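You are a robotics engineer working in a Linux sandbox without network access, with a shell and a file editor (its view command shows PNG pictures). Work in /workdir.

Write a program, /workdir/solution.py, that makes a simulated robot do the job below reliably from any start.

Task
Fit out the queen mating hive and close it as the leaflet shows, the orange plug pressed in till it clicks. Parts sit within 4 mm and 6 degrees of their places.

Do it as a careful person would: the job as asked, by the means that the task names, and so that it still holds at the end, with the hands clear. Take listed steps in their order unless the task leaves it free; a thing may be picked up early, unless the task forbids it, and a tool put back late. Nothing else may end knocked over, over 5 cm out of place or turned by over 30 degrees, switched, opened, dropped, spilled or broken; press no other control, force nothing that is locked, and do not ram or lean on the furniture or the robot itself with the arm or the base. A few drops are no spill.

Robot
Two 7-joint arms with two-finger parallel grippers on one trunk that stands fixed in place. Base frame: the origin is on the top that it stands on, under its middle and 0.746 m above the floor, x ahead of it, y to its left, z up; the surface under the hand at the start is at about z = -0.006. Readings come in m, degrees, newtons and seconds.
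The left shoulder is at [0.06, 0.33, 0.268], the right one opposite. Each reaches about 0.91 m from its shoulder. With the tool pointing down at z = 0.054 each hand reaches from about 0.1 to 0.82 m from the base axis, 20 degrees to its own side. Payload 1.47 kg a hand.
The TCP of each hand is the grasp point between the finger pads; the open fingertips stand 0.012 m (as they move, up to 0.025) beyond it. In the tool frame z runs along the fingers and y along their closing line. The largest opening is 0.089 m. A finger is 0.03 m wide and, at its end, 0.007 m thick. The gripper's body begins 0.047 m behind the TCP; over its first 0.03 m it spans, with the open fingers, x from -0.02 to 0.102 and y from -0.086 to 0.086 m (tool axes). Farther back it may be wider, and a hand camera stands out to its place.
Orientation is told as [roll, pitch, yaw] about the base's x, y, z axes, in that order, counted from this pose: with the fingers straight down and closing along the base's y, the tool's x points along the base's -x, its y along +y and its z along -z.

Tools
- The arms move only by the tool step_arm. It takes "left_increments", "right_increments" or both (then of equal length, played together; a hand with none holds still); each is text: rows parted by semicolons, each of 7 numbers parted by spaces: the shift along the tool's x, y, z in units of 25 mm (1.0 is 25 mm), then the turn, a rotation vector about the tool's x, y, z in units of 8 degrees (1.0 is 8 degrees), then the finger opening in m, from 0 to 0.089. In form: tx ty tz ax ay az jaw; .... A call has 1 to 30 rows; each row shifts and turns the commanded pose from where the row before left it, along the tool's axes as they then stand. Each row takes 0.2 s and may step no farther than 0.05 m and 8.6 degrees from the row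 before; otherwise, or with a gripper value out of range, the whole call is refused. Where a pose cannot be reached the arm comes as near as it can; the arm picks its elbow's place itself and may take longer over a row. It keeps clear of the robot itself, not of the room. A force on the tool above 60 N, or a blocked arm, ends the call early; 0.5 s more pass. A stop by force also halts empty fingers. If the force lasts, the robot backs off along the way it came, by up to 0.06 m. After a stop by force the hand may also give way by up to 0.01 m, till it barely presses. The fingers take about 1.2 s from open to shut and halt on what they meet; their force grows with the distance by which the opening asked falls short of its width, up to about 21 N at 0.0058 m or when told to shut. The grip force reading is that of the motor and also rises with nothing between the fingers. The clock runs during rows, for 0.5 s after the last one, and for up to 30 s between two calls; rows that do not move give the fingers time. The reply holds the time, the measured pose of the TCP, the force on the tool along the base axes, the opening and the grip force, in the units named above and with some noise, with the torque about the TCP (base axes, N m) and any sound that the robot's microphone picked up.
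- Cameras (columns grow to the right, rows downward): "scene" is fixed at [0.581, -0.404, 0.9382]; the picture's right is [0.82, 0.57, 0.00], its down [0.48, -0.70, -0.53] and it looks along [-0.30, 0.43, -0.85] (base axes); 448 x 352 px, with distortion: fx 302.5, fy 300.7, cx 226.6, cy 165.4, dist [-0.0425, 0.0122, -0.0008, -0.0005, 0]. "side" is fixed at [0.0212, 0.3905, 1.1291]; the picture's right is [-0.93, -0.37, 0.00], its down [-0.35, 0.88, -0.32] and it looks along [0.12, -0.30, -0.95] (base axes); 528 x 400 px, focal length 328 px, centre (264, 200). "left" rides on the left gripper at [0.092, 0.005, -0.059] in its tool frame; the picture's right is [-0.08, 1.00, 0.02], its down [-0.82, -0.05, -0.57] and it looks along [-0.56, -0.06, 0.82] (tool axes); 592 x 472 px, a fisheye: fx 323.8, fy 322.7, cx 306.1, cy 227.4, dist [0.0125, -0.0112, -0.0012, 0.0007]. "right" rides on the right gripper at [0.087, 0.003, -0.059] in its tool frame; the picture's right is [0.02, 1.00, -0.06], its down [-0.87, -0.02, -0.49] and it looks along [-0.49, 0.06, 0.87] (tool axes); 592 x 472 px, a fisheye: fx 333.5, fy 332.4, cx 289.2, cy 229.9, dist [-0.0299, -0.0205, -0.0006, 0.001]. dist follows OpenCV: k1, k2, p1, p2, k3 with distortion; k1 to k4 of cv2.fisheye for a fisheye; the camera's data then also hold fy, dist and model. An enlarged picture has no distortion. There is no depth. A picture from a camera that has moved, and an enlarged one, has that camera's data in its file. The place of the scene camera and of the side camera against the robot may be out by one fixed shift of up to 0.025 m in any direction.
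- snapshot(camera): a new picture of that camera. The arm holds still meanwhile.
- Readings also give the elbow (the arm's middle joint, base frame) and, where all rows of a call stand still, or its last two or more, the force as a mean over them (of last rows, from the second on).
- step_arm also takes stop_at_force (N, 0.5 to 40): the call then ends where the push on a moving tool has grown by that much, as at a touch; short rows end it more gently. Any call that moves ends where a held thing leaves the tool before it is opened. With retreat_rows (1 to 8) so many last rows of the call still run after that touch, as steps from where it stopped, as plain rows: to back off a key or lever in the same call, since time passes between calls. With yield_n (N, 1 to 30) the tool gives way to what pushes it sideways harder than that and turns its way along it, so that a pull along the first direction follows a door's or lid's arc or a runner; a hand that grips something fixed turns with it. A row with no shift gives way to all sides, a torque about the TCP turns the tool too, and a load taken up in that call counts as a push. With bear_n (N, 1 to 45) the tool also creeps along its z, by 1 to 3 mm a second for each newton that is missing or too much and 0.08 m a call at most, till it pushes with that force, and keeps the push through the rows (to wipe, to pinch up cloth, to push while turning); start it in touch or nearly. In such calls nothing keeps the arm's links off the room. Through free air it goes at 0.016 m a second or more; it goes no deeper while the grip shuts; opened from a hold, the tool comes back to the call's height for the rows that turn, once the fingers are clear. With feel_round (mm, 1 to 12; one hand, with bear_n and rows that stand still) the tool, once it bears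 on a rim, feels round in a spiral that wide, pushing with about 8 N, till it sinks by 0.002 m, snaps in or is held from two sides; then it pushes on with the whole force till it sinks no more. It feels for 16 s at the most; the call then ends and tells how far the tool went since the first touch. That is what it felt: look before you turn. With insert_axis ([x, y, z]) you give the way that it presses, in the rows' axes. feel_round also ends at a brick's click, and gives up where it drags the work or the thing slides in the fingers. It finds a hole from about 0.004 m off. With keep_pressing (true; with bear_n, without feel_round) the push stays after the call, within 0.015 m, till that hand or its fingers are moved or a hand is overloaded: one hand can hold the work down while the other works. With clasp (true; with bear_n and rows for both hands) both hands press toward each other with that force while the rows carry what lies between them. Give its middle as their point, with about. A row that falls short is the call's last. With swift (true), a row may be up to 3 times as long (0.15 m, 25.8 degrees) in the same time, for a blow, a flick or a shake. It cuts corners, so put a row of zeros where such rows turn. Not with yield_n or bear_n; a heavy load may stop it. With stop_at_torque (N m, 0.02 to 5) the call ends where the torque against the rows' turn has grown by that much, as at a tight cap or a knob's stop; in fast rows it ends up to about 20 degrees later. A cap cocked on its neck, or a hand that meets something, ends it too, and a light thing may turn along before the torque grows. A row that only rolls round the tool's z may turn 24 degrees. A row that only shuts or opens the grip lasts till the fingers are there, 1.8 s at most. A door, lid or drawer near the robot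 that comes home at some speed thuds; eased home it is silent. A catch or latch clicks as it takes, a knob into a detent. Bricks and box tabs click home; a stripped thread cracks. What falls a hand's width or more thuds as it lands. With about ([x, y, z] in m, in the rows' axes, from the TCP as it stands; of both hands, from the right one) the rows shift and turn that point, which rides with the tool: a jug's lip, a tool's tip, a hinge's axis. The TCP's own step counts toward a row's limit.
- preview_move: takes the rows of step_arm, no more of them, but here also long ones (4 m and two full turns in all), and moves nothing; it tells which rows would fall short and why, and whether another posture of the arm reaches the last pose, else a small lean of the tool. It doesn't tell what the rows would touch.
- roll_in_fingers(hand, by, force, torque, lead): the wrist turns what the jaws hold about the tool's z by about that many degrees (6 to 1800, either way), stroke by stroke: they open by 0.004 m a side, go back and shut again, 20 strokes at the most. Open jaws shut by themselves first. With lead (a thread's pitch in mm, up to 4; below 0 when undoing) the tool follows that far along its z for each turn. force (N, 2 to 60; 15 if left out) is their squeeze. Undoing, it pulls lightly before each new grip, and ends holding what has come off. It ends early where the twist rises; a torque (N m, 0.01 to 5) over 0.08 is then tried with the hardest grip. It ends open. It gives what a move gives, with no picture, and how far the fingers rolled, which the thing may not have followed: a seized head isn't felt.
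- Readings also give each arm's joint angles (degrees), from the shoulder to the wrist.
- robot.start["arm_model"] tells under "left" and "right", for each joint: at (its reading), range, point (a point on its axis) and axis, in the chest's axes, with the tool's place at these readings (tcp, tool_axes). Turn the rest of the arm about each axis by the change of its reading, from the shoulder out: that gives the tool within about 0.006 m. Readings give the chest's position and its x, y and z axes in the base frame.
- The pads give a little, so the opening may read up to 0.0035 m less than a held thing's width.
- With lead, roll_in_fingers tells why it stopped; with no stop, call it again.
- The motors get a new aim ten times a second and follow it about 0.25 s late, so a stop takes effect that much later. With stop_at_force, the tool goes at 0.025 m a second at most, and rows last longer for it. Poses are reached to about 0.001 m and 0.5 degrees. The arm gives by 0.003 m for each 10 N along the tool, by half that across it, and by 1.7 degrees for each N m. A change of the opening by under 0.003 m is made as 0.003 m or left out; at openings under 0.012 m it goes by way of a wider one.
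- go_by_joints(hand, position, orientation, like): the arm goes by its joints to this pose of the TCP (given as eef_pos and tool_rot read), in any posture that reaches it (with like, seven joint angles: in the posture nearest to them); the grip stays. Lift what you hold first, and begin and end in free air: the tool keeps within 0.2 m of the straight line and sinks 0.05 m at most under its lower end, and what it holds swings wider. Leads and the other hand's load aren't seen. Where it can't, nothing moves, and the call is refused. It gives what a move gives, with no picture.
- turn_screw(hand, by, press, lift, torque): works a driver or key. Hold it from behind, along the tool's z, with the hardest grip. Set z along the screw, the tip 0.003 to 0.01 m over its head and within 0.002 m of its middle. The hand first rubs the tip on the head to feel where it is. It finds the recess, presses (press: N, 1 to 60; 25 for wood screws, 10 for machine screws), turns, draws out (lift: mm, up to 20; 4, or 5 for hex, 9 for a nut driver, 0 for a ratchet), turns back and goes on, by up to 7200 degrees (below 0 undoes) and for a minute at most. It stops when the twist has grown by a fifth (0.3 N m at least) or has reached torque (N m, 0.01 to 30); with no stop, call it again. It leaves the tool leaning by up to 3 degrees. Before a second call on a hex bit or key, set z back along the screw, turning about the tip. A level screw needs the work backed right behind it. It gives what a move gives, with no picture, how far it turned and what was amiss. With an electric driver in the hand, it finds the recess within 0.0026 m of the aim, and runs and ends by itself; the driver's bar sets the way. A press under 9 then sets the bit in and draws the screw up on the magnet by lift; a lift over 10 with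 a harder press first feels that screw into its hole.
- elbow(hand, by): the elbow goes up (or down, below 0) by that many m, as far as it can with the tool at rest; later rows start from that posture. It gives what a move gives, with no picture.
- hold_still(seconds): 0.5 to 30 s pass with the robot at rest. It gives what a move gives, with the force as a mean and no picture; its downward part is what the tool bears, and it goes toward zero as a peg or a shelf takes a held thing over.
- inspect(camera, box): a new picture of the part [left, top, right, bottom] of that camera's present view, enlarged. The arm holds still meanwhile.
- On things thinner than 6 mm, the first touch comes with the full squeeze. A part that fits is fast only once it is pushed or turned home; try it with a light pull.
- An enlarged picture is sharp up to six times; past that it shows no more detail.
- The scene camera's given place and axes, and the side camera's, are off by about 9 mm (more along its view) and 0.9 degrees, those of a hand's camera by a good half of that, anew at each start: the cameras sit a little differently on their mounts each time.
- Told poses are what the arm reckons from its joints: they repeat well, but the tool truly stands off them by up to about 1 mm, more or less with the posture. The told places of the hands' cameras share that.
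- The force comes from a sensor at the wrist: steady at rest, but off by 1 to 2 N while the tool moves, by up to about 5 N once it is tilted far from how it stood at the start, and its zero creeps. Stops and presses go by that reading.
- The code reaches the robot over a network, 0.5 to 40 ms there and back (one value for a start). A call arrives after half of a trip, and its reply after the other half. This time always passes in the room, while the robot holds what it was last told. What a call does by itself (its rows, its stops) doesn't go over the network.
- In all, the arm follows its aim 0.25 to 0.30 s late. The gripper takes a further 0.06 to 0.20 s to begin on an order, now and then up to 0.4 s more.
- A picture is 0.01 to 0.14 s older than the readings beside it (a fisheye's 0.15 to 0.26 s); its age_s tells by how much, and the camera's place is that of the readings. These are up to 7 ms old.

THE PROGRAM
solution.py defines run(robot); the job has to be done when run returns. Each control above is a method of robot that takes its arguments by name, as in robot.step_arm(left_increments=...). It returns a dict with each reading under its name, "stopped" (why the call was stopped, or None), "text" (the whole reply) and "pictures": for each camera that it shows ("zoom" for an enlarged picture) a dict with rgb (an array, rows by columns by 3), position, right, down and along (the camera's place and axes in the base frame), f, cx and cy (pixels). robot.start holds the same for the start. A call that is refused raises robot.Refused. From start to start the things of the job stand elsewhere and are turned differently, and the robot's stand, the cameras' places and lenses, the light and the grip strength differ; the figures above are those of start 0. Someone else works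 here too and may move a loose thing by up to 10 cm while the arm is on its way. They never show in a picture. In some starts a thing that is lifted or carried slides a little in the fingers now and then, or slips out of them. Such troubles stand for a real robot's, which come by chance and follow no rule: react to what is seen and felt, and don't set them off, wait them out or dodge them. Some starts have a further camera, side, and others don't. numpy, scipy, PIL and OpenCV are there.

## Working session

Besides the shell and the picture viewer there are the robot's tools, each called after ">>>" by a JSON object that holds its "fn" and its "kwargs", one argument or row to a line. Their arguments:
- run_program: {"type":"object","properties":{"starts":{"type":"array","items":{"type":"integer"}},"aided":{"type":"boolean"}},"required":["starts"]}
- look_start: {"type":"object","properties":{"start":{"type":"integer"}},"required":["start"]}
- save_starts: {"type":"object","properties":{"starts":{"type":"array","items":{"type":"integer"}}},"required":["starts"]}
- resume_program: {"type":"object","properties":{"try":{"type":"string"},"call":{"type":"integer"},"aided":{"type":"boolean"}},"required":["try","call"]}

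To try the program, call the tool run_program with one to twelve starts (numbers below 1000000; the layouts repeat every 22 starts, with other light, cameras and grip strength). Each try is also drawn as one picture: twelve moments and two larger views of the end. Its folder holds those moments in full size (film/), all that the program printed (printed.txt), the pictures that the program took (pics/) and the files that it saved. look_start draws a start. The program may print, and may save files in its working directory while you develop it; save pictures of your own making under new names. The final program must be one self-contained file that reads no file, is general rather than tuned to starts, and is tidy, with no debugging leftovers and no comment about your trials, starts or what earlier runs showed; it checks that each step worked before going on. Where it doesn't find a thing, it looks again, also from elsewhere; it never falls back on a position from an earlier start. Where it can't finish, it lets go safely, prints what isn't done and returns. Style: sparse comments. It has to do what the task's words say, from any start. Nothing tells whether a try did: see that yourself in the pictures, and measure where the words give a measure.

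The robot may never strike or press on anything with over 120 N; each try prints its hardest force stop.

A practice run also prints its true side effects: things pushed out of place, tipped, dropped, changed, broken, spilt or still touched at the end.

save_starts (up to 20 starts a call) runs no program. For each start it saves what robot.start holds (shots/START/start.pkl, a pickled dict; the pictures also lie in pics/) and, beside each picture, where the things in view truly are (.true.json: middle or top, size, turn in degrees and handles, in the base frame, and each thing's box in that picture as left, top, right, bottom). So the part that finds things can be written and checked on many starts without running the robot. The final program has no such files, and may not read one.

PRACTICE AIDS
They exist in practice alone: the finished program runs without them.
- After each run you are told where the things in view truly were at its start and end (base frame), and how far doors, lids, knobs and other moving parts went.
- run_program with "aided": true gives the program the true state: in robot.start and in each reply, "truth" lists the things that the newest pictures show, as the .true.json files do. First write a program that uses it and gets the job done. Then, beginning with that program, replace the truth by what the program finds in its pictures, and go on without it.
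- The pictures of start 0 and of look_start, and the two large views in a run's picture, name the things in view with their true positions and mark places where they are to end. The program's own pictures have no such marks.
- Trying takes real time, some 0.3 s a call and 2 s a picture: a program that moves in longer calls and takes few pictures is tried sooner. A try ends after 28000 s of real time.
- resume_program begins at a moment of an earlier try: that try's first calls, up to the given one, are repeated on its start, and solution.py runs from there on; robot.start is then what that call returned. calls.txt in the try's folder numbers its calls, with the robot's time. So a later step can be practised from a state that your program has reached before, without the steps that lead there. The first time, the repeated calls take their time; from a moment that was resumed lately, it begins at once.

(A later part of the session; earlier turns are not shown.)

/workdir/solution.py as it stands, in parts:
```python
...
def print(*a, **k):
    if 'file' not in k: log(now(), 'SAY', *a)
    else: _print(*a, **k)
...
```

```bash
cd /workdir/dev; for d in ../runs/040_*; do echo == $d; grep -E "SAY|Trace|LEANT|TIME|PLAN|END|STEP 1" $d/out.txt | sed 's/SAY feeder: the //; s/feeder //; s/  */ /g; s/drop 0 //' | cut -c1-90 | tail -n +3; done
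```

```text
== ../runs/040_start257
 290 #180 PLAN 1 left to table slant 30/60 drop 7 cost 9.6 
 336 #195 is not between the fingers
 368 #216 PLAN 2 left to table slant 30/60 drop 7 cost 10.3 
 420 #234 is not between the fingers
 499 #263 cannot be gripped where it lay
 535 #286 PLAN 3 left to table slant 20/20 cost 2.4 
 582 #301 is not between the fingers
 611 #322 PLAN 4 NONE
 661 #333 cannot be gripped where it lay
 697 #354 PLAN 5 left to table slant 15/15 cost 2.9 
 748 #370 is not between the fingers
 825 #399 cannot be gripped where it lay
 878 #438 PLAN 6 left to table slant 14/14 cost 3.2 
 929 #455 is not between the fingers
 971 #490 PLAN 7 left to table slant 1/1 cost 3.9 
1026 #507 is not between the fingers
1033 #510 SAY Stopped: the could not be put in its place. Not done: feeder, float, float, 
1048 #526 END
== ../runs/040_start288
 266 #156 PLAN 1 right to table slant 14/14 cost 3.0 
 311 #160 has something in its way
 342 #178 PLAN 2 right to table slant 15/15 cost 3.1 
 381 #182 has something in its way
 462 #210 cannot be gripped where it lay
 495 #230 PLAN 3 right to table slant 15/15 cost 3.4 
 579 #269 does not go in
 606 #285 PLAN 4 right to table slant 15/15 cost 1.6 
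 633 #298 PLAN 5 left to box slant 51/30 cost 2.3 
 641 #303 is not where it was
 672 #325 PLAN 6 left to table slant 0/0 cost 1.1 
 756 #356 PLAN 7 right to table slant 30/60 cost 4.4 
 810 #388 PLAN 8 left to box slant 0/0 cost 0.1 
 865 #419 STEP 1 float
 865 #419 END
== ../runs/040_start290
 235 #131 PLAN 1 right to box slant 15/15 cost 0.6 
 318 #163 STEP 1 float
 318 #163 END
== ../runs/040_start293
 209 #121 PLAN 1 left to table slant 1/1 cost 1.1 
 287 #148 PLAN 2 right to box slant 59/30 cost 2.6 
 345 #182 STEP 1 float
 345 #182 END
== ../runs/040_start295
 266 #153 PLAN 1 left to table slant 8/8 cost 2.3 
 320 #166 slipped out of the fingers
 347 #184 PLAN 2 NONE
 401 #195 cannot be gripped where it lay
 489 #226 cannot be gripped where it lay
 545 #267 PLAN 3 right to table slant 60/30 cost 4.0 
 618 #291 has shifted in the fingers
 620 #292 PLAN 4 right to table slant 30/9 cost 1.4 
 639 #305 PLAN 5 left to box slant 0/0 cost 0.0 
 698 #337 STEP 1 float
 698 #337 END
== ../runs/040_start296
 306 #172 PLAN 1 NONE
 352 #180 cannot be gripped where it lay
 387 #203 PLAN 2 right to table slant 15/15 cost 0.4 
 468 #231 PLAN 3 right to table slant 60/30 cost 4.2 
 515 #256 PLAN 4 left to box slant 0/0 cost 0.1 
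 572 #289 STEP 1 float
 572 #289 END
== ../runs/040_start330
 293 #165 PLAN 1 left to box slant 0/0 cost 0.1 
 376 #198 STEP 1 float
 376 #198 END
== ../runs/040_start331
 226 #126 PLAN 1 right to table slant 16/16 cost 3.0 
 309 #155 PLAN 2 right to table slant 61/30 cost 3.5 
 362 #185 PLAN 3 right to box slant 15/15 cost 0.8 
 415 #217 PLAN 4 left to box slant 0/0 cost 0.1 
 469 #248 STEP 1 float
 469 #248 END
== ../runs/040_start335
 251 #149 PLAN 1 right to box slant 0/0 cost 0.1 
 334 #181 STEP 1 float
 334 #181 END
== ../runs/040_start341
 244 #133 PLAN 1 left to box slant 0/0 cost 0.1 
 337 #168 STEP 1 float
 337 #168 END
```

```bash
cd /workdir && cat build.sh && ./build.sh && wc solution.py && awk 'length>120' solution.py | wc -l && python -m pyflakes solution.py 2>&1 | head; python -c "import ast;ast.parse(open('/workdir/solution.py').read());print('ok')"; ls
```

```text
#!/bin/bash
# usage: build.sh [dev tails...]
cd /workdir
python3 - "$@" <<'PY'
import sys,glob
parts=[open(f).read().strip('\n') for f in sorted(glob.glob('src/*.py'))]+[open('dev/'+f+'.py').read() for f in sys.argv[1:]]
open('solution.py','w').write('\n\n\n'.join(parts)+'\n')
PY
python3 -c "import solution"
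 1952 11791 96099 solution.py
0
python3.13: No module named pyflakes
ok
build.sh
dev
out.txt
pics
runs
shots
solution.py
src
start0
view
```

```bash
cd /workdir && cat src/h_job.py
```

```text
# ---------------------------------------------------------------- the job

# In mm: each part's place in its host, the heights over it to look from, and how far above it it may be let go.
# Symmetry is the turn after which the part is the same.
Step = namedtuple("Step", "name place stages slack symmetry host", defaults=(180, "box"))
STEPS = [
    Step("feeder", (75.4, 0, 12.8), (120,), 5),
    *(Step("float", (0, y, 3), (116,), 5, 90, "feeder") for y in (28.2, -28.2)),
    Step("excluder", (41, 0, 13), (120, 21), 4.5),
    *(Step("frame", (x, 0, 19), (114, 21), 4.5) for x in FRAME_X),
    Step("lid", (76.4, 0, 118), (11,), 1.7),
    Step("crown board", (-34.4, 0, 118), (13,), 1.7),
    Step("plug", (0, 0, -20), (32,), 12, 30, "crown board"),
    Step("roof", (0, 0, 100), (32,), 8),
]


def find_again(bench, thing, host, seat):
    if thing is bench.box:
        bench.seek(thing)
    elif thing.host not in bench.arms:
        bench.recover(thing, host, seat)
    thing.pinched &= thing.host is bench.stand


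def press_plug(bench, plug):
    def clicked():
        return any(arm.clicks for arm in bench.arms)

    for down in presses(bench, plug.world((0, 0, PLUG.height)), bench.obstacles(plug))[:2]:
        with suppress(Failed):
            bear_down(bench, down, 10 if clicked() else 52, 0.05)
        back_off(bench)
        if clicked():
            return
    raise Lost(plug, "did not click")


def seats_for(bench, step):
    host = next(thing for thing in bench.things if thing.name == step.host)
    return host, [shift(*host.scale * MM * step.place) @ turn(z=yaw) for yaw in range(0, 360, step.symmetry)]


def refit_knocked(bench):
    """Looks over the box, and puts back what has been knocked out of its seat."""
    views = bench.close_ups(bench.box.world((0, 0, 110)), 0.17)
    bench.track(bench.box, views, DRIFT, least=PLAIN[BOX])
    for part, step in bench.fitted.items():
        seen = bench.track(part, views, (12, 6, 6, 2, 2, 6), part.at(z=part.shape.height), PLAIN[part.shape])
        if seen and not seated(part, *seats_for(bench, step)) and best_move(bench, part, *seats_for(bench, step)):
            fit_part(bench, part, bench.fitted.pop(part))
            return


def fit_part(bench, part, step):
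    host, seats = seats_for(bench, step)
    stages, slack = (np.multiply(value, host.scale[0] * MM) for value in (step.stages, step.slack))
    trouble, troubles = None, []
    for _ in range(30):
        lies_badly = len(troubles) % 4 == 3 and not part.host and lean(part.pose) > 20
        try:
            if isinstance(trouble, Lost):
                find_again(bench, trouble.thing, host, seats[0])
            elif isinstance(trouble, Blocked):
                refit_knocked(bench)
            elif not lies_badly and (move := plan_move(bench, part, host, seats)):
                if part.host is not move.arm:
                    take(bench, part, move)
                put(bench, part, move, *((stages, slack) if move.host is host else ([0.01], 0.005)))
            else:
                if part.bottom < bench.level + 0.005 and part.score > SURE:
                    drag_clear(bench, part)
                raise Lost(part, "cannot be gripped where it lay")
            if seated(part, host, seats) and not isinstance(trouble, Slipped):
                if part.shape is PLUG:
                    press_plug(bench, part)
                bench.fitted[part] = step
                return
            trouble = None
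        except Failed as failure:
            trouble = failure
            troubles.append(str(trouble))
            print(f"{step.name}: {trouble}")
            back_off(bench)
            if troubles.count(str(trouble)) >= trouble.times:
                break
    raise Failed(f"the {step.name} could not be put in its place")


def clear_hands(bench):
    """Sets down whatever is still held, and parks the arms."""
    for arm in 3 * bench.arms:
        back_off(bench)
        if part := arm.held:
            seats = [*free_seats(bench, part), *free_seats(bench, part, righted=False)]
            if move := best_move(bench, part, bench.table, seats):
                with suppress(Failed):
                    put(bench, part, move, [0.04], 0.04)
    back_off(bench)
    for arm in bench.arms:
        with suppress(Failed):
            bench.park(arm)


def run(robot):
    bench = Bench(robot)
    try:
        bench.survey()
        for step in STEPS:
            part = next(thing for thing in bench.things if thing.name == step.name and thing not in bench.fitted)
            fit_part(bench, part, step)
    except Failed as trouble:
        undone = [step.name for step in STEPS if step not in bench.fitted.values()]
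        print(f"Stopped: {trouble}. Not done: {', '.join(undone)}.")
    clear_hands(bench)
```

```bash
cd /workdir && python - <<'E'
import ast,re,collections
s=open('solution.py').read();t=ast.parse(s)
words=collections.Counter(re.findall(r'[A-Za-z_]\w*',s))
for n in ast.walk(t):
    if isinstance(n,(ast.FunctionDef,ast.ClassDef)) and words[n.name]<2: print('unused def',n.name)
    if isinstance(n,ast.Name) and isinstance(n.ctx,ast.Store) and words[n.id]<2: print('unused',n.id,n.lineno)
    if isinstance(n,(ast.Import,ast.ImportFrom)):
        for a in n.names:
            if words[a.asname or a.name]<2: print('imp',a.name)
E
grep -n '#' solution.py | head -60; grep -n 'open(\|pickle\|imwrite\|truth' solution.py; cat dev/e.sh dev/m2.sh; grep -n 'feeder:\|Stopped' runs/040_start257/printed.txt | head -30
```

```text
unused def run
53:# ---------------------------------------------------------------- poses
114:# ---------------------------------------------------------------- shapes, in mm at nominal size
277:# ---------------------------------------------------------------- pictures
392:# ---------------------------------------------------------------- finding things
656:# ---------------------------------------------------------------- arms
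967:# ---------------------------------------------------------------- what is on the table
1255:# ---------------------------------------------------------------- choosing how to take a part
1265:# Where the fingers go, in mm: onto a spot from its +z, closing along its y once that is turned by one of the yaws.
1266:# Spin is how many degrees the handle may roll between the pads.
1284:# More places to take a part by, once it has fallen over; some of them with the edge of the pads.
1527:# ---------------------------------------------------------------- handling parts
1814:        # Against the end of the rim, the lid leaves the most room for the crown board.
1838:# ---------------------------------------------------------------- the job
1840:# In mm: each part's place in its host, the heights over it to look from, and how far above it it may be let go.
1841:# Symmetry is the turn after which the part is the same.
#!/bin/bash
# e.sh run from to [drop pattern] [width]
grep -v "${4:-found\|STEP\|CALL FAILED\|   from}" /workdir/runs/$1/out.txt | awk -v a=$2 -v b=$3 '{n=substr($2,2)+0} n>=a && n<=b' | sed 's/track //; s/^ *[0-9]* //; s/  */ /g; s/-0\.0/0/g; s/\b0\./\./g; s/ at \[\([^]]*\)\] \[[^]]*\] y[^ ]* t[^ ]*/ at \1/' | cut -c1-${5:-130}
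#!/bin/bash
awk -v a=$2 -v b=$3 '{n=substr($2,2)+0} n>=a && n<=b' /workdir/runs/$1/moves.txt | sed 's/step_arm/s/; s/hold_still/h/; s/go_by_joints/J/; s/miss.*\][0-9.]*//; s/stopped in row.*/STOP/; s/ gap//; s/ Tz//; s/[0-9.]* times;.*//; s/  */ /g; s/\(\[[-0-9]*\)\.[0-9] \([-0-9]*\)\.[0-9] /\1 \2 /' | cut -c1-${4:-90}
```

>>> {"fn": "save_starts", "kwargs": {
  "starts": [0]
}}

```text
shots/0: start.pkl, pics/000_scene.true.json, pics/000_right.true.json, pics/000_left.true.json, pics/000_side.true.json
```

```bash
cd /workdir && ls runs/040_start257; grep -n 'feeder:\|Stopped\|DROP' runs/040_start257/out.txt | cut -c1-140 | head -30; cat src/g_hand.py
```

```text
calls.txt
film
film.png
moves.txt
out.txt
pics
printed.txt
rec.pkl
solution.py
state0.pkl
21: 244 #142 DROP feeder 0.4 [162 -92 301]
23: 246 #144 SAY feeder: the feeder slipped out of the fingers
37: 336 #195 SAY feeder: the feeder is not between the fingers
43: 420 #234 SAY feeder: the feeder is not between the fingers
46: 499 #263 SAY feeder: the feeder cannot be gripped where it lay
52: 582 #301 SAY feeder: the feeder is not between the fingers
57: 661 #333 SAY feeder: the feeder cannot be gripped where it lay
64: 748 #370 SAY feeder: the feeder is not between the fingers
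68: 825 #399 SAY feeder: the feeder cannot be gripped where it lay
83: 929 #455 SAY feeder: the feeder is not between the fingers
98:1026 #507 SAY feeder: the feeder is not between the fingers
99:1033 #510 SAY Stopped: the feeder could not be put in its place. Not done: feeder, float, float, excluder, frame, frame, frame, frame, li
# ---------------------------------------------------------------- handling parts

DRIFT, UP_OR_DOWN = (5, 5, 0, 0, 0, 2), (5, 5, 12, 4, 4, 4)
FREE_WEIGHT, RUBBING = 1.6, 4.8
NECK = 0.079
GIVE = np.array([0.15, 0.15, 0.43]) * MM
NUDGES = [(0, 0, 0), (0, 1.3, 0), (0, -1.3, 0), (1.4, 0, 0.6), (-1.4, 0, 0.6), (-1.4, 0, -0.6), (1.4, 0, -0.6),
          (0, 2.5, 0), (0, -2.5, 0)]


def grasp(bench, arm, part, grip):
    """Goes down from above the part and shuts the fingers on it; gives the force reading of the empty hand."""
    part.missed.append(grip.pose)
    spread = UP_OR_DOWN if part.pinched else ANYHOW if part.host else ON_TABLE
    for jaw in (max(OPEN, grip.width + PLAY), grip.width + PLAY):
        view = arm.look(part.middle, part.radius + 0.02)
        if not bench.track(part, [view], spread) and view.covers(part):
            raise Lost(part)
        arm.jaw, goal = jaw, part.pose @ grip.pose
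        if arm.feel(backed(goal, 0.04), 7, 0.01):
            raise Lost(part, "has something in its way")
    if not arm.feel(goal, 4, 0.004):
        arm.settle(goal)
    unladen = arm.weigh()
    if norm((arm.pose - goal)[:3, 3]) < 0.0035:
        arm.set_jaw(0)
    if abs(arm.gap - grip.width) > 0.004 or arm.gap < SHUT:
        arm.set_jaw(jaw)
        arm.line(backed(goal, 0.04), 0.01)
        raise Lost(part, "is not between the fingers")
    part.missed.pop()
    arm.held, arm.load, arm.grip = part, part.put(inv(arm.pose) @ part.pose), grip
    return unladen


def take(bench, part, move):
    arm, start, giver, hardest = move.arm, move.start, move.start.giver, move.start.pull
    if giver:
        if part.host is not giver.arm:
            take(bench, part, giver)
        bench.send(giver.arm, giver.end.joints)
    elif start.helper:
        hardest *= np.clip(bear_down(bench, start.helper, HOLD_DOWN, 0.024) / HOLD_DOWN, 0.5, 1)
    else:
        bench.park(arm.other)
    arm.travel(start.hover, bench.no_go())
    part.home = part.pose
    if part.pinched:
        pull_free(bench, arm, part, move.grip, hardest)
    else:
        unladen = grasp(bench, arm, part, move.grip)
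        if part.host is bench.stand and part.shape in HANGING and not draw_out(bench, arm, part, unladen):
            part.pinched = True
            raise Failed(f"the {part.name} is pinched in the stand")
    part.host, part.pinched = arm, False
    if giver:
        let_go(giver.arm, 0.06)
        giver.arm.set_jaw(OPEN)
    arm.feel(shift(z=0.015) @ arm.pose, 8, 0.004)
    arm.rise(max(arm.links(start.hover)[3][2, 3] - arm.pose[2, 3], 0), 0.015)
    if start.helper:
        arm.other.rise(0.04, 0.005)
        arm.other.sidestep(bench.no_go())
        arm.other.set_jaw(OPEN)


def depth_in(stand, arm):
    """How deep the held part still is between the stand's rails."""
    return stand.at(z=100)[2, 3] - arm.borne().bottom


def stand_lift(bench, arm):
    """How far the stand has come up with the held part."""
    stand, hand = bench.stand, arm.pose[:3, 3]
    views = [arm.look(hand, 1)]
    seen = fit(stand.put(shift(z=0.006) @ stand.pose), views, (12, 12, 9, 4, 4, 4),
               [*bench.obstacles(stand), arm.borne()], shift(*hand))
    lift = (carry(seen.pose @ inv(stand.pose), hand) - hand)[2] if seen.score > SEEN else 0
    if lift < 0.005:
        bench.track(stand, views, (12, 12, 0, 0, 0, 4), shift(*hand), PLAIN[STAND])
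    return lift


def draw_out(bench, arm, part, unladen):
    """Lifts a part out of the stand; tells whether that worked, or else sets it back.

    If the rails pinch just a frame's neck, the stand's weight strips them off."""
    def hangs_free(seconds):
        return (unladen - arm.weigh(seconds))[2] < (RUBBING if part.pinched else FREE_WEIGHT)

    step, too_high = 0.003, 0
    while not too_high and ((depth := depth_in(bench.stand, arm)) > 0 or step < 0.012):
        arm.rise(step, 0.004)
        if hangs_free(0.5):
            step = min(2 * step, 0.024)
            if step == 0.012 and (lift := stand_lift(bench, arm)) > 0.005:
                too_high = lift
        elif not (part.shape is FRAME and depth > NECK * part.scale[2] and any(hangs_free(10) for _ in range(30))):
            too_high = step
    if too_high:
        arm.rise(-too_high, 0.002)
        arm.borne()
    return not too_high


def pull_free(bench, arm, part, grip, hardest):
    """Draws a pinched part up stroke by stroke, with a fresh grip for each, since it creeps out of the fingers."""
    depths = []
    while len(depths) < 3 or depths[-1] < depths[-3] - 0.002:
        unladen = grasp(bench, arm, part, grip)
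        depths.append(depth_in(bench.stand, arm))
        if pull_steadily(bench, arm, unladen, hardest) and draw_out(bench, arm, part, unladen):
            return
        let_go(arm)
    raise Jammed(f"the {part.name} sticks fast between the stand's rails")


def pull_steadily(bench, arm, unladen, hardest):
    """One stroke: the hand rises a little whenever the pull has eased, and yields to twist.

    So a stand that tips is never lifted far. Tells whether the part has come loose."""
    course, hardest = arm.pose, np.clip(hardest, 3, 0.6 * arm.squeeze)
    last_stroke, peak, effort = depth_in(bench.stand, arm) < 0.018, 0, 0
    while (depth_in(bench.stand, arm) > 0.012 or last_stroke) and effort < 5000:
        pull = unladen - arm.force
        effort += 5 * max(pull[2], 2)
        if pull[2] > np.clip(peak, 1.9, hardest) - 0.7:
            arm.wait(5)
            continue
        course = about(course[:3, 3], turn(z=3 * np.trunc(arm.torque[2] / 0.6))) @ course
        arm.line(shift(*(-pull * GIVE)[:2], arm.pose[2, 3] - course[2, 3] + 0.0015) @ course)
        peak = (unladen - arm.weigh(2))[2]
        if peak < min(pull[2] + 0.35, RUBBING):
            return True
    return False


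def bear_down(bench, down, force, reach):
    """Sets the shut fingers down and pushes on till the force is reached or something clicks; gives the force."""
    arm = down.arm
    bench.send(arm, down.hover)
    arm.set_jaw(0)
    arm.line(shift(z=0.012) @ down.pose, 0.01)
    unladen, clicks = arm.weigh(), arm.clicks
    if not arm.feel(shift(z=-0.012) @ down.pose, 4, 0.002):
        raise Failed("the fingers met nothing to press on")
    for _ in np.arange(0, reach, 0.0015):
        push = arm.force - unladen
        if push[2] > force or arm.clicks > clicks:
            break
        arm.line(shift(*(push * GIVE)[:2], -0.0015) @ arm.pose)
    return (arm.force - unladen)[2]


def drag_clear(bench, part):
    for down, way in itertools.islice(drags(bench, part), 1):
        bear_down(bench, down, 3, 0.003)
        down.arm.feel(shift(*way) @ down.arm.pose, 8, 0.005)


def let_go(arm, back=0.0):
    """Opens the fingers a little and slides them off, upward or straight back."""
    arm.held = arm.load = None
    arm.set_jaw(release_gap(arm.grip))
    arm.line(arm.pose @ (shift(z=-back) if back else shift(*arm.pose[2, :3] * [0.035, 0, 0.035])), 0.005)


def lift_clear(bench, arm):
    """Lets go of anything but a carried part, and lifts the hand over all that stands on the table."""
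    if arm.jaw == 0 and arm.gap > SHUT and not (arm.held and arm.held.host is arm):
        let_go(arm)
    for _ in range(3):
        hand = arm.balls(arm.joints, arm.gap, arm.load)[0]
        lacking = bench.level + 0.17 - (hand[:, 2] - hand[:, 3]).min()
        if lacking > 0.003:
            arm.feel(shift(z=lacking) @ arm.pose, 6, 0.005)
    if not arm.load:
        arm.set_jaw(OPEN)


def back_off(bench):
    for arm in sorted(bench.arms, key=lambda arm: -arm.gap):
        with suppress(Failed):
            lift_clear(bench, arm)


def track_hosts(bench, host, views):
    """Brings the box, and the part in it that has the seat, up to date; gives what of them is missing."""
    def shows(thing, least):
        return any(bench.track(thing, [view], DRIFT, least=least) for view in views)

    missing = None if host is bench.table or shows(bench.box, PLAIN[BOX]) else bench.box
    if host.host is bench.box:
        return None if shows(host, SURE) or shows(host, 0.27) else missing or host
    return missing


def slips(grip):
    """The ways in which a part may come to hang in the fingers: a knob rolls and sags, a bar slides along."""
    shifts = [shift(x=x * MM) for x in range(-26, 27, 13)]
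    if grip.spin > 5:
        shifts = [turn(x=sag) @ turn(z=roll * grip.spin) for sag in (-9, 0, 9) for roll in (-2, 0, 2)]
    return [turn(y=swing) @ shift(z=-0.004) @ way for swing in range(-52, 53, 13) for way in shifts]


def track_load(bench, arm, views):
    """Finds how the load sits in the fingers; a hand's own camera sees a hanging part only edge-on."""
    def fitted(pose, sag):
        spread = (1, 1, 1, sag, 0.4, spin) if edge_on else (7, 1, 7, sag, 8, spin)
        return fit(part.put(pose), views, spread, bench.others(part), part.pose @ spot)

    part, spot, spin = arm.borne(), arm.grip.spot, arm.grip.spin
    edge_on = part.shape in HANGING and len(views) == 1
    seen = fitted(part.pose, 1.5)
    if seen.score < (LIKELY if len(views) == 1 else SURE) and not edge_on:
        found = [fitted(pose, 5) for pose in part.pose @ spot @ slips(arm.grip) @ inv(spot)]
        best = max(found, key=lambda guess: guess.score)
        seen = best if best.score > seen.score + 0.07 else seen
    if seen.score > 0.18:
        part.pose, arm.load = seen.pose, part.put(inv(arm.pose) @ seen.pose)
    part.score = seen.score


def sight(bench, move, eyes):
    """Looks at the load and its seat; gives what of the seat's bearers is missing."""
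    views = [eye.look((move.host.pose @ move.seat)[:3, 3] * [1, 1, 0] + (bench.level + 0.13) * UP, 0.2) for eye in eyes]
    move.arm.borne()
    missing = track_hosts(bench, move.host, views)
    for view in views[1:]:
        bench.register(view)
    track_load(bench, move.arm, views)
    slip = move.grip.pose @ move.arm.load.pose
    if lean(slip) > 18 or norm(((slip - shift()) @ move.grip.spot)[:3, 3]) > 0.018:
        raise Failed(f"the {move.arm.held.name} has shifted in the fingers")
    return missing


def over_seat(move, height, nudge=NUDGES[0]):
    return shift(z=height) @ move.host.at(*nudge[:2]) @ move.seat @ turn(z=nudge[2]) @ inv(move.arm.load.pose)


def altitude(move):
    return move.arm.pose[2, 3] - over_seat(move, 0)[2, 3]


def lower(move, height, slack):
    """Lowers the load to this height over its seat. Where it catches on a rim, it is slid aside till it goes on."""
    caught, would_swing = None, move.arm.held.shape is FLOAT
    for nudge in NUDGES[:1] if would_swing else NUDGES:
        if caught:
            move.arm.feel(over_seat(move, caught - 0.0007, nudge), 8, 0.001)
        if not move.arm.feel(over_seat(move, height or -0.005, np.divide(nudge, 2)), 2.5, 0.0025):
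            return height > 0
        if altitude(move) < max(slack, height + min(slack, 0.0025)):
            return True
        if not caught or altitude(move) < caught - 0.004:
            caught = altitude(move)
    return False


def put(bench, part, move, stages, slack):
    """Lowers the part into its seat, looking and correcting at each of the stages: heights over the seat."""
    def call_onlooker():
        if arm.other not in eyes and move.host is not bench.table:
            bench.onlooker(arm.other, part)
            eyes.append(arm.other)

    arm, eyes = move.arm, [move.arm]
    bench.send(arm, move.end.hover)
    if sight(bench, move, eyes) or part.score < LIKELY:
        call_onlooker()
        if missing := sight(bench, move, eyes):
            arm.other.shunned.append(arm.other.joints)
            raise Lost(missing)
    for height in (np.clip(altitude(move), stages[0], stages[0] + 0.025), stages[0]):
        arm.feel(over_seat(move, height), 4, 0.01)
    for stage, below in zip(stages, [*stages[1:], move.drop]):
        for _ in range(3):
            sight(bench, move, eyes)
            arm.settle(over_seat(move, stage))
            if lower(move, below, slack):
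                break
            arm.line(over_seat(move, stage), 0.005)
            call_onlooker()
        else:
            raise Blocked(f"the {part.name} does not go in")
    if part.shape is LID and move.host is bench.box:
        # Against the end of the rim, the lid leaves the most room for the crown board.
        arm.feel(over_seat(move, altitude(move) + 0.001, (1.6, 0, 0)), 3, 0.001)
    part.pose, part.host = move.host.pose @ move.seat, None if move.host is bench.table else bench.box
    let_go(arm)
    arm.jaw = OPEN
    arm.line(backed(arm.pose, 0.04), 0.02)
    if part.host:
        views = [eye.look(part.middle, part.radius + 0.04) for eye in eyes]
        track_hosts(bench, move.host, views)
        if not bench.track(part, views, UP_OR_DOWN, least=PLAIN[part.shape]):
            raise Lost(part)


def seated(part, host, seats):
    """Whether the part is in one of the seats. The plug stands proud till it is pressed; the boards must lie flat."""
    proud, tilt = 0.011 if part.shape is PLUG else 0.003, 1.6 if part.shape in (LID, CROWN) else 5
    for seat in seats if part.host is (host.host or host) else ():
        place = part.put(host.pose @ seat)
        miss, askew = part.middle - place.middle, inv(place.pose) @ part.pose
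        if norm(miss[:2]) < 0.0035 and miss[2] < proud and norm(rotvec(askew)) < 5 and lean(askew) < tilt:
            return True
    return False
```

```bash
cd /workdir && dev/e.sh 040_start257 144 240 | tail -22; dev/m2.sh 040_start257 185 195; cat dev/show.py | head -20; tail -3 runs/040_start257/printed.txt | cut -c1-200
```

```text
#144 SAY feeder: the feeder slipped out of the fingers
#180 2 lid .25 d [.1 1.1 .0] [.0 0 -.1] err - NOT SEEN
#180 RUMMAGE feeder True views 35-39 top .55 - at [151 2 27] 35s
#180 PLAN 1 feeder left to table slant 30/60 drop 7 cost 9.6 
#183 3 feeder .58 d [-.8 -.1 .0] [0 0 -.2] err - 
#186 4 feeder .53 d [.1 -.5 0] [0 0 -.1] err - 
#195 SAY feeder: the feeder is not between the fingers
#216 5 lid .41 d [-.4 1.1 .0] [0 0 -.2] err - 
#216 RUMMAGE feeder True views 42-46 top .64 - at [151 1 27] 34s
#216 PLAN 2 feeder left to table slant 30/60 drop 7 cost 10.3 
#222 6 feeder .55 d [-.2 .6 0] [0 0 -.2] err - 
#225 7 feeder .49 d [-.2 -.1 0] [0 0 -.1] err - 
#234 SAY feeder: the feeder is not between the fingers
 329 #185 l h [139 68 189.5] [-0.6 0.1 -0.4] 60.0 0.00 
 329 #186 l inspect [139 68 189.5] [-0.6 0.1 -0.4] 60.0 0.00 
 330 #187 l s [139 68 189.4] [-0.6 -0.1 -0.5] 15.2 0.01 
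 331 #188 l s [139 68 189.5] [-0.7 0.0 -0.5] 15.2 0.01 
 332 #189 l s [139 68 189.5] [-0.6 0.0 -0.3] 15.2 0.00 
 332 #190 l s [139 68 189.5] [-0.7 -0.2 -0.5] 15.2 0.02 
 333 #191 l s [139 68 189.5] [-0.6 0.1 -0.5] 15.2 0.01 
 334 #192 l s [139 68 189.5] [-0.7 0.2 -0.5] 15.2 0.01 
 335 #193 l h [139 68 189.5] [-0.8 0.1 -0.2] 15.2 0.02 
 336 #194 l s [139 68 189.5] [-0.6 0.0 -0.5] 15.2 0.00 
 336 #195 l s [139 68 189.5] [-0.6 0.2 -0.6] 15.2 0.00 
from rlib import *
# show.py run n1 n2 ... : views nearest to these call numbers
r=Rec(sys.argv[1]); N=np.array([v['n'] for v in r.R['views']]); ids=[int(np.abs(N-int(n)).argmin()) for n in sys.argv[2:]]
sheet([r.view(i).lens['rgb'] for i in ids],min(3,len(ids)),480); print(ids,N[ids])
```

```bash
cd /workdir && awk '{n=substr($2,2)+0} n>=178 && n<=189' runs/040_start257/moves.txt | cut -c1-330; awk '{n=substr($2,2)+0} n>=292 && n<=301' runs/040_start257/moves.txt | cut -c1-250 | head -4;  awk '{n=substr($2,2)+0} n>=498 && n<=507' runs/040_start257/moves.txt | cut -c1-250 | head -4; cat src/d_arm.py
```

```text
 289 #178 l go_by_joints [122.2 -20.1 318.6] [-0.6 -0.2 -0.8] gap 60.0 Tz 0.00  
 290 #179 l hold_still [122.6 -20.0 318.5] [-0.5 0.1 -0.6] gap 60.0 Tz -0.02  
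 290 #180 l inspect [122.6 -20.0 318.5] [-0.5 0.1 -0.6] gap 60.0 Tz 0.00  1.17 times; it has an f, cx and cy of its own
 325 #181 l go_by_joints [140.6 65.8 225.0] [-0.5 -0.1 -0.6] gap 60.0 Tz 0.00  
 326 #182 l hold_still [140.7 65.7 225.2] [-0.7 -0.1 -0.4] gap 60.0 Tz 0.01  
 326 #183 l inspect [140.7 65.7 225.2] [-0.7 -0.1 -0.4] gap 60.0 Tz 0.00  1.83 times; it has an f, cx and cy of its own
 328 #184 l step_arm [139.4 68.4 189.3] [-0.6 0.0 -0.4] gap 60.0 Tz 0.01 miss [4.8 -6.4 117.1]0.2 
 329 #185 l hold_still [139.4 68.3 189.5] [-0.6 0.1 -0.4] gap 60.0 Tz 0.00  
 329 #186 l inspect [139.4 68.3 189.5] [-0.6 0.1 -0.4] gap 60.0 Tz 0.00  1.71 times; it has an f, cx and cy of its own
 330 #187 l step_arm [139.4 68.3 189.4] [-0.6 -0.1 -0.5] gap 15.2 Tz 0.01 miss [4.6 -6.0 117.2]0.2 
 331 #188 l step_arm [139.4 68.3 189.5] [-0.7 0.0 -0.5] gap 15.2 Tz 0.01 miss [-0.7 3.3 154.3]0.2 
 332 #189 l step_arm [139.4 68.3 189.5] [-0.6 0.0 -0.3] gap 15.2 Tz 0.00 miss [-0.7 3.3 154.3]0.2 
 575 #292 l hold_still [125.9 131.6 148.3] [-0.8 0.3 -0.6] gap 59.6 Tz 0.01  
 575 #293 l inspect [125.9 131.6 148.3] [-0.8 0.3 -0.6] gap 59.6 Tz 0.00  1.51 times; it has an f, cx and cy of its own
 576 #294 l step_arm [126.2 131.0 146.6] [-0.5 0.3 -0.6] gap 16.1 Tz -0.01 miss [0.4 -4.3 78.1]0.7 
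 577 #295 l step_arm [126.8 129.8 143.3] [-0.5 0.1 -1.0] gap 16.1 Tz 0.00 miss [-0.2 1.0 113.7]0.7 
1019 #498 l hold_still [136.5 161.4 88.8] [0.0 0.1 0.0] gap 60.0 Tz 0.01  
1019 #499 l snapshot [136.5 161.4 88.8] [0.0 0.1 0.0] gap 60.0 Tz 0.00  taken
1020 #500 l step_arm [135.7 160.5 88.7] [0.0 0.1 0.4] gap 15.6 Tz 0.00 miss [-0.9 -0.5 -0.5]0.1 
1021 #501 l step_arm [135.7 160.6 88.7] [0.0 0.3 0.1] gap 15.6 Tz 0.00 miss [-1.2 -0.6 39.5]0.1 
# ---------------------------------------------------------------- arms

UPPER_ARM = np.array([0.0525, 0.0, 0.293])
FOREARM = np.array([-0.0775, 0.0, 0.3425])
HAND = np.array([-0.076, 0.0, 0.2469])
FLANGE = np.diag([-1.0, -1.0, 1.0])
WIDEST, OPEN, SHUT = 0.089, 0.06, 0.001
PARKED = np.array([-55.0, -15, 0, 100, 0, 110, 0])


def hinge(axis, angle):
    i, j = (axis + 1) % 3, (axis + 2) % 3
    matrix = np.zeros(np.shape(angle) + (3, 3))
    matrix[..., axis, axis] = 1
    matrix[..., i, i] = matrix[..., j, j] = np.cos(angle)
    matrix[..., j, i] = np.sin(angle)
    matrix[..., i, j] = -np.sin(angle)
    return matrix


def fingertip(gap):
    """How far the fingertips stand beyond the TCP."""
    return np.sqrt(0.055 ** 2 - (gap / 2 - 0.009) ** 2) - 0.030


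def gripper_balls(pose, gap):
    """The hand as balls (x, y, z, radius)."""
    tip, half = fingertip(gap) / MM, gap / 2 / MM
    side = [(x, half + 3.5, tip - z, 3.5) for x in (-12, -4, 4, 12) for z in (3.2, 9, 15, 22, 30)]
    side += [(0, half + 7, tip - 17, 7), (0, half + 8, tip - 42, 10), (0, 36 + 0.7 * half, -44, 15),
             (0, 24, -70, 27), (0, 18, -110, 34)]
    middle = [(-34, 0, -98, 24), (89, 3, -68, 24), (55, 0, -100, 12), (0, 0, -150, 42), (0, 0, -195, 45),
              (0, 0, -245, 48)]
    balls = np.array(side + [(x, -y, z, r) for x, y, z, r in side] + middle) * MM
    return np.column_stack([carry(pose, balls[:, :3]), balls[:, 3]])


def rod(start, end, radius, count):
    return np.column_stack([np.linspace(start, end, count), np.full(count, radius)])


def ball_gap(some, others):
    return (norm(some[:, None, :3] - others[:, :3]) - some[:, None, 3] - others[:, 3]).min()


class Arm:
    def __init__(self, robot, side, readings):
        self.robot, self.side, self.readings = robot, side, readings
        model = robot.start["arm_model"][side]
        self.shoulder = np.add(model["point"][1], robot.start["chest position"])
        self.limits = np.array(model["range"])
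        self.signs = np.array([-1, 1, -1, 1, -1, 1, -1]) if side == "left" else np.ones(7)
        self.jaw = min(self.gap, WIDEST)
        self.camera = Camera(robot.start["pictures"][side], self.pose)
        self.other = self.held = self.load = self.grip = None
        self.shunned, self.clicks = [], 0

    @property
    def pose(self):
        pose = shift(*self.readings[self.side + "_eef_pos"])
        pose[:3, :3] = Rotation.from_euler("xyz", self.readings[self.side + "_tool_rot"], degrees=True).as_matrix()
        return pose @ FINGERS_DOWN

    @property
    def joints(self):
        return np.array(self.readings[self.side + "_joint angles"])

    @property
    def force(self):
        return np.array(self.readings[self.side + "_contact_force"])

    @property
    def torque(self):
        return np.array(self.readings[self.side + "_wrist_torque"])

    @property
    def gap(self):
        return self.readings[self.side + "_finger_gap"]

    @property
    def squeeze(self):
        return self.readings[self.side + "_grip_force"]

    def links(self, joints):
        q = np.radians(joints * self.signs)
        upper = hinge(2, q[0]) @ hinge(1, q[1]) @ hinge(2, q[2])
        fore = upper @ hinge(1, q[3])
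        hand = fore @ hinge(2, q[4]) @ hinge(1, q[5])
        elbow = self.shoulder + upper @ UPPER_ARM
        wrist = elbow + fore @ FOREARM
        pose = shift(*wrist + hand @ HAND)
        pose[:3, :3] = hand @ hinge(2, q[6]) @ FLANGE
        return elbow, wrist - 0.23 * fore[:, 2], wrist, pose

    def postures(self, pose):
        """All joint angles that reach the pose, by a sweep of the last joint; the easiest come first."""
        q7 = np.radians(np.arange(-170, 170.1, 0.5))
        hand = pose[:3, :3] @ FLANGE @ hinge(2, -q7)
        wrist = pose[:3, 3] - self.shoulder - hand @ HAND
        bend = (norm(wrist) ** 2 - UPPER_ARM @ UPPER_ARM - FOREARM @ FOREARM) / (2 * norm(UPPER_ARM) * norm(FOREARM))
        q7, hand, wrist, bend = (a[np.abs(bend) < 0.97] for a in (q7, hand, wrist, bend))
        q4 = np.arccos(bend) + np.arctan2(*UPPER_ARM[::2]) - np.arctan2(*FOREARM[::2])
        v, w = hinge(1, -q4) @ UPPER_ARM + FOREARM, np.einsum("nji,nj->ni", hand, wrist)
        found = []
        for wrist_way, shoulder_way in itertools.product((1, -1), repeat=2):
            with np.errstate(invalid="ignore"):
                q6 = wrist_way * np.arccos(v[:, 2] / norm(w[:, ::2])) - np.arctan2(w[:, 0], w[:, 2])
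                q5 = np.arctan2(0, v[:, 0]) - np.arctan2(w[:, 1], np.cos(q6) * w[:, 0] + np.sin(q6) * w[:, 2])
                upper = shoulder_way * hand @ hinge(1, -q6) @ hinge(2, -q5) @ hinge(1, -q4)
                q2 = shoulder_way * np.arccos(shoulder_way * upper[:, 2, 2])
            q1, q3 = np.arctan2(upper[:, 1, 2], upper[:, 0, 2]), np.arctan2(upper[:, 2, 1], -upper[:, 2, 0])
            found.append(np.column_stack([q1, q2, q3, q4, q5, q6, q7]))
        found = (np.degrees(np.vstack(found)) * self.signs + 180) % 360 - 180
        room = np.minimum(found - self.limits[:, 0], self.limits[:, 1] - found).min(1)
        found = found[room > 4]
        return found[np.argsort(self.strain(found))]

    def strain(self, joints):
        room = np.minimum(joints - self.limits[:, 0], self.limits[:, 1] - joints)
        return (joints / 60) ** 2 @ [0.02, 0, 1, 0, 0.3, 0, 0] + np.exp(-room / 8).sum(-1)

    def balls(self, joints, gap, load=None):
        """The hand with its load, and the rest of the arm."""
        elbow, crook, wrist, pose = self.links(joints)
        hand = gripper_balls(pose, gap)
        if load:
            hand = np.vstack([hand, np.pad(carry(pose, load.outline()), ((0, 0), (0, 1)))])
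        return hand, np.vstack([rod(self.shoulder, elbow, 0.07, 5), rod(crook, wrist, 0.055, 5)])

    def own_room(self, joints, gap, load=None, beside=PARKED):
        """The least gap to the robot's own parts, with the other arm's joints as given."""
        hand, arm = self.balls(joints, gap, load)
        foot = rod(self.shoulder * [1, 1, 0], self.shoulder, 0.065, 8)
        rest = np.vstack([foot * [1, -1, 1, 2.3], rod(self.other.shoulder, self.other.links(beside)[0], 0.15, 4),
                          *self.other.balls(beside, self.other.gap), rod((-0.02, 0, 0), (-0.08, 0, 0.6), 0.035, 12)])
        return min(ball_gap(np.vstack([hand, arm[-1:]]), np.vstack([foot, arm[:3]])),
                   ball_gap(np.vstack([hand, arm]), rest))

    def room(self, joints, gap, things, load=None):
        """The gap to each of the things; elbow and wrist get a wide berth, since the arm sways them by itself."""
        elbow, _, wrist, _ = self.links(joints)
        balls = np.vstack([*self.balls(joints, gap, load), (*elbow, 0.15), (*wrist, 0.095)])
        return np.array([(thing.distance(balls[:, :3]) - balls[:, 3]).min() for thing in things])

    def posture(self, pose, gap=0.03, beside=PARKED):
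        options = self.postures(pose)
        for joints in options[[i for i in (0, 8, 20, 40, 80, 160) if i < len(options)]]:
            shunned = any(np.abs(joints - other)[:6].max() < 12 for other in self.shunned)
            if not shunned and self.own_room(joints, gap, beside=beside) > 0.004:
                return joints
        return None

    def call(self, control, **arguments):
        try:
            reply = getattr(self.robot, control)(**arguments)
        except self.robot.Refused as refusal:
            raise NoWay(f"{control} was refused: {refusal}") from None
        self.readings.update(reply)
        self.clicks += bool(re.search("heard.*(snap|click)", reply["text"]))
        stopped = reply["stopped"] or ""
        if "arm was blocked" in stopped:
            self.shunned.append(self.joints)
        for arm in self, self.other:
            if arm.load and (arm.gap < SHUT or "left the tool" in stopped):
                part = arm.borne()
                part.host = arm.held = arm.load = None
                raise Slipped(part, "slipped out of the fingers")
        return reply

    def borne(self):
        """The held part, at its present pose."""
        self.held.pose = self.pose @ self.load.pose
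        return self.held

    def look(self, target, radius):
        """A picture from the hand's camera, enlarged round the target where that shows more."""
        self.wait(0.5)
        point = carry(inv(self.pose @ self.camera.mount), target)
        half = max(50, np.arctan(radius / norm(point)) * self.camera.lens["f"])
        if half > 210:
            picture = self.call("snapshot", camera=self.side)["pictures"][self.side]
        else:
            middle = np.clip(project(self.camera.lens, point), half, self.camera.size - 1 - half)
            box = [int(edge) for edge in (*middle - half, *middle + half)]
            picture = self.call("inspect", camera=self.side, box=box)["pictures"]["zoom"]
        balls = [balls for arm in (self, self.other) for balls in arm.balls(arm.joints, arm.gap)]
        return View(self.camera, picture, np.vstack(balls))

    def rows(self, target, step):
        start = self.pose
        way, rotation = target[:3, 3] - start[:3, 3], rotvec(inv(start) @ target)
        count = int(max(1, np.ceil(norm(way) / step), np.ceil(norm(rotation) / 8)))
        return [" ".join(f"{value:.5f}" for value in (*way @ between(start, target, i / count)[:3, :3] / count / 0.025,
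                                                      *rotation / count / 8, self.jaw)) for i in range(count)]

    def move(self, target, step, **guard):
        rows = self.rows(target, step)
        for i in range(0, len(rows), 30):
            reply = self.call("step_arm", **{self.side + "_increments": "; ".join(rows[i:i + 30])}, **guard)
            if reply["stopped"]:
                return reply["stopped"]
        return None

    def line(self, target, step=0.04):
        if stopped := self.move(target, step):
            raise Failed(stopped)

    def feel(self, target, force, step):
        """Moves gently in a straight line; tells whether a touch ended it early."""
        return bool(self.move(target, step, stop_at_force=force))

    def rise(self, height, step):
        self.line(shift(z=height) @ self.pose, step)

    def settle(self, target):
        for _ in range(3):
            miss = inv(self.pose) @ target
            size = max(norm(miss[:3, 3]) / MM, norm(rotvec(miss)))
            if size < 0.5:
                break
            self.line(between(self.pose, target, 1 - 0.3 / size))

    def set_jaw(self, opening):
        self.jaw = float(np.clip(opening, 0, WIDEST))
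        self.line(self.pose)

    def wait(self, seconds):
        self.call("hold_still", seconds=seconds)

    def weigh(self, seconds=0.5):
        self.wait(seconds)
        return self.force

    def drawn_in(self, joints):
        """A high, folded posture that faces the same way as the given one."""
        pose = self.links(joints)[3]
        facing = heading(pose[:3, 3] - self.shoulder)
        return np.array([np.clip(facing, -165, 165) * self.signs[0], -22, 0, 105, 0, 97, joints[6]])

    def swing(self, goal):
        count = 1 + int((np.abs(goal - self.joints) / [80, 60, 60, 90, 90, 90, 400]).max())
        for joints in np.linspace(self.joints, goal, count + 1)[1:]:
            pose = self.links(joints)[3]
            angles = Rotation.from_matrix((pose @ FINGERS_DOWN)[:3, :3]).as_euler("xyz", degrees=True)
            reply = self.call("go_by_joints", hand=self.side, position=pose[:3, 3].tolist(),
                              orientation=angles.tolist(), like=joints.tolist())
            if reply["stopped"]:
                raise Failed(reply["stopped"])

    def clearance(self, joints, things):
        things = things + [self.other.borne()] if self.other.load else things
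        return np.append(self.room(joints, self.gap, things, self.load),
                         self.own_room(joints, self.gap, self.load, self.other.joints) + 0.015)

    def follow(self, postures, things):
        """Goes through these postures if the way is roomy, or no tighter than its ends; tells whether it got there."""
        route = [self.joints, *postures]
        needed = np.minimum(np.minimum(*(self.clearance(route[end], things) for end in (0, -1))) - 0.003, 0.025)
        if all((self.clearance(joints, things) > needed).all() for a, b in zip(route, postures)
               for joints in np.linspace(a, b, 4 + int(np.abs(b - a).max() / 5))):
            with suppress(NoWay):
                for joints in postures:
                    self.swing(joints)
                return True
        return False

    def travel(self, goal, things):
        """Goes through free air to the goal's joint angles, by the most direct route that is clear."""
        for _ in range(3):
            for draws_in in (0, 0), (1, 0), (0, 1), (1, 1):
                if self.follow([*map(self.drawn_in, itertools.compress((self.joints, goal), draws_in)), goal], things):
                    return
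            if self.clearance(self.joints, things).min() > 0.05 or not self.sidestep(things):
                break
        if not (self.load and self.detour(self.drawn_in(goal), things) and self.follow([goal], things)):
            self.shunned.append(goal)
            raise NoWay(f"the {self.side} arm has no clear way")

    def near(self, joints, spread):
        return np.clip(np.random.default_rng(0).normal(joints, spread, (300, 7)), *(self.limits + [5, -5]).T)

    def sidestep(self, things):
        """Goes to a roomier posture near by."""
        roomiest = sorted(self.near(self.joints, 10), key=lambda joints: -self.clearance(joints, things).min())[:20]
        return any(self.follow([joints], things) for joints in roomiest)

    def detour(self, goal, things):
        """Goes to the goal by way of a posture ever farther off the direct route."""
        halfway = self.near((self.joints + goal) / 2, np.linspace(5, 40, 300)[:, None])
        return any(self.follow([joints, goal], things) for joints in halfway[::3])

    def park(self, things):
        goal = np.append(PARKED[:6], np.clip(self.joints[6], -150, 150))
        if np.abs(goal - self.joints).max() > 10:
            self.travel(goal, things)

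    def vantage(self, target, distance, yaw, tilt, things, beside=PARKED):
        """Joint angles that show the target to the camera, from as near to the asked side as the arm reaches."""
        facing = heading(target - self.shoulder)
        aim = carry(self.camera.mount, unit(np.array([0, -0.2, 1])) * distance)
        for outward, swing in itertools.product((0, 15, -15, 30, 45), (0, -25, 25, -50, 50)):
            pose = (shift(*target) @ turn(z=facing) @ turn(y=-outward) @ turn(z=yaw + swing) @ turn(y=tilt)
                    @ FINGERS_DOWN @ shift(*-aim))
            joints = self.posture(pose, self.gap, beside)
            if (joints is not None and self.strain(joints) < 2 and pose[0, 3] > -0.06
                    and self.own_room(joints, self.gap, self.load, beside) > 0.02
                    and self.room(joints, self.gap, things, self.load).min() > 0.03):
                return joints
        return None
```

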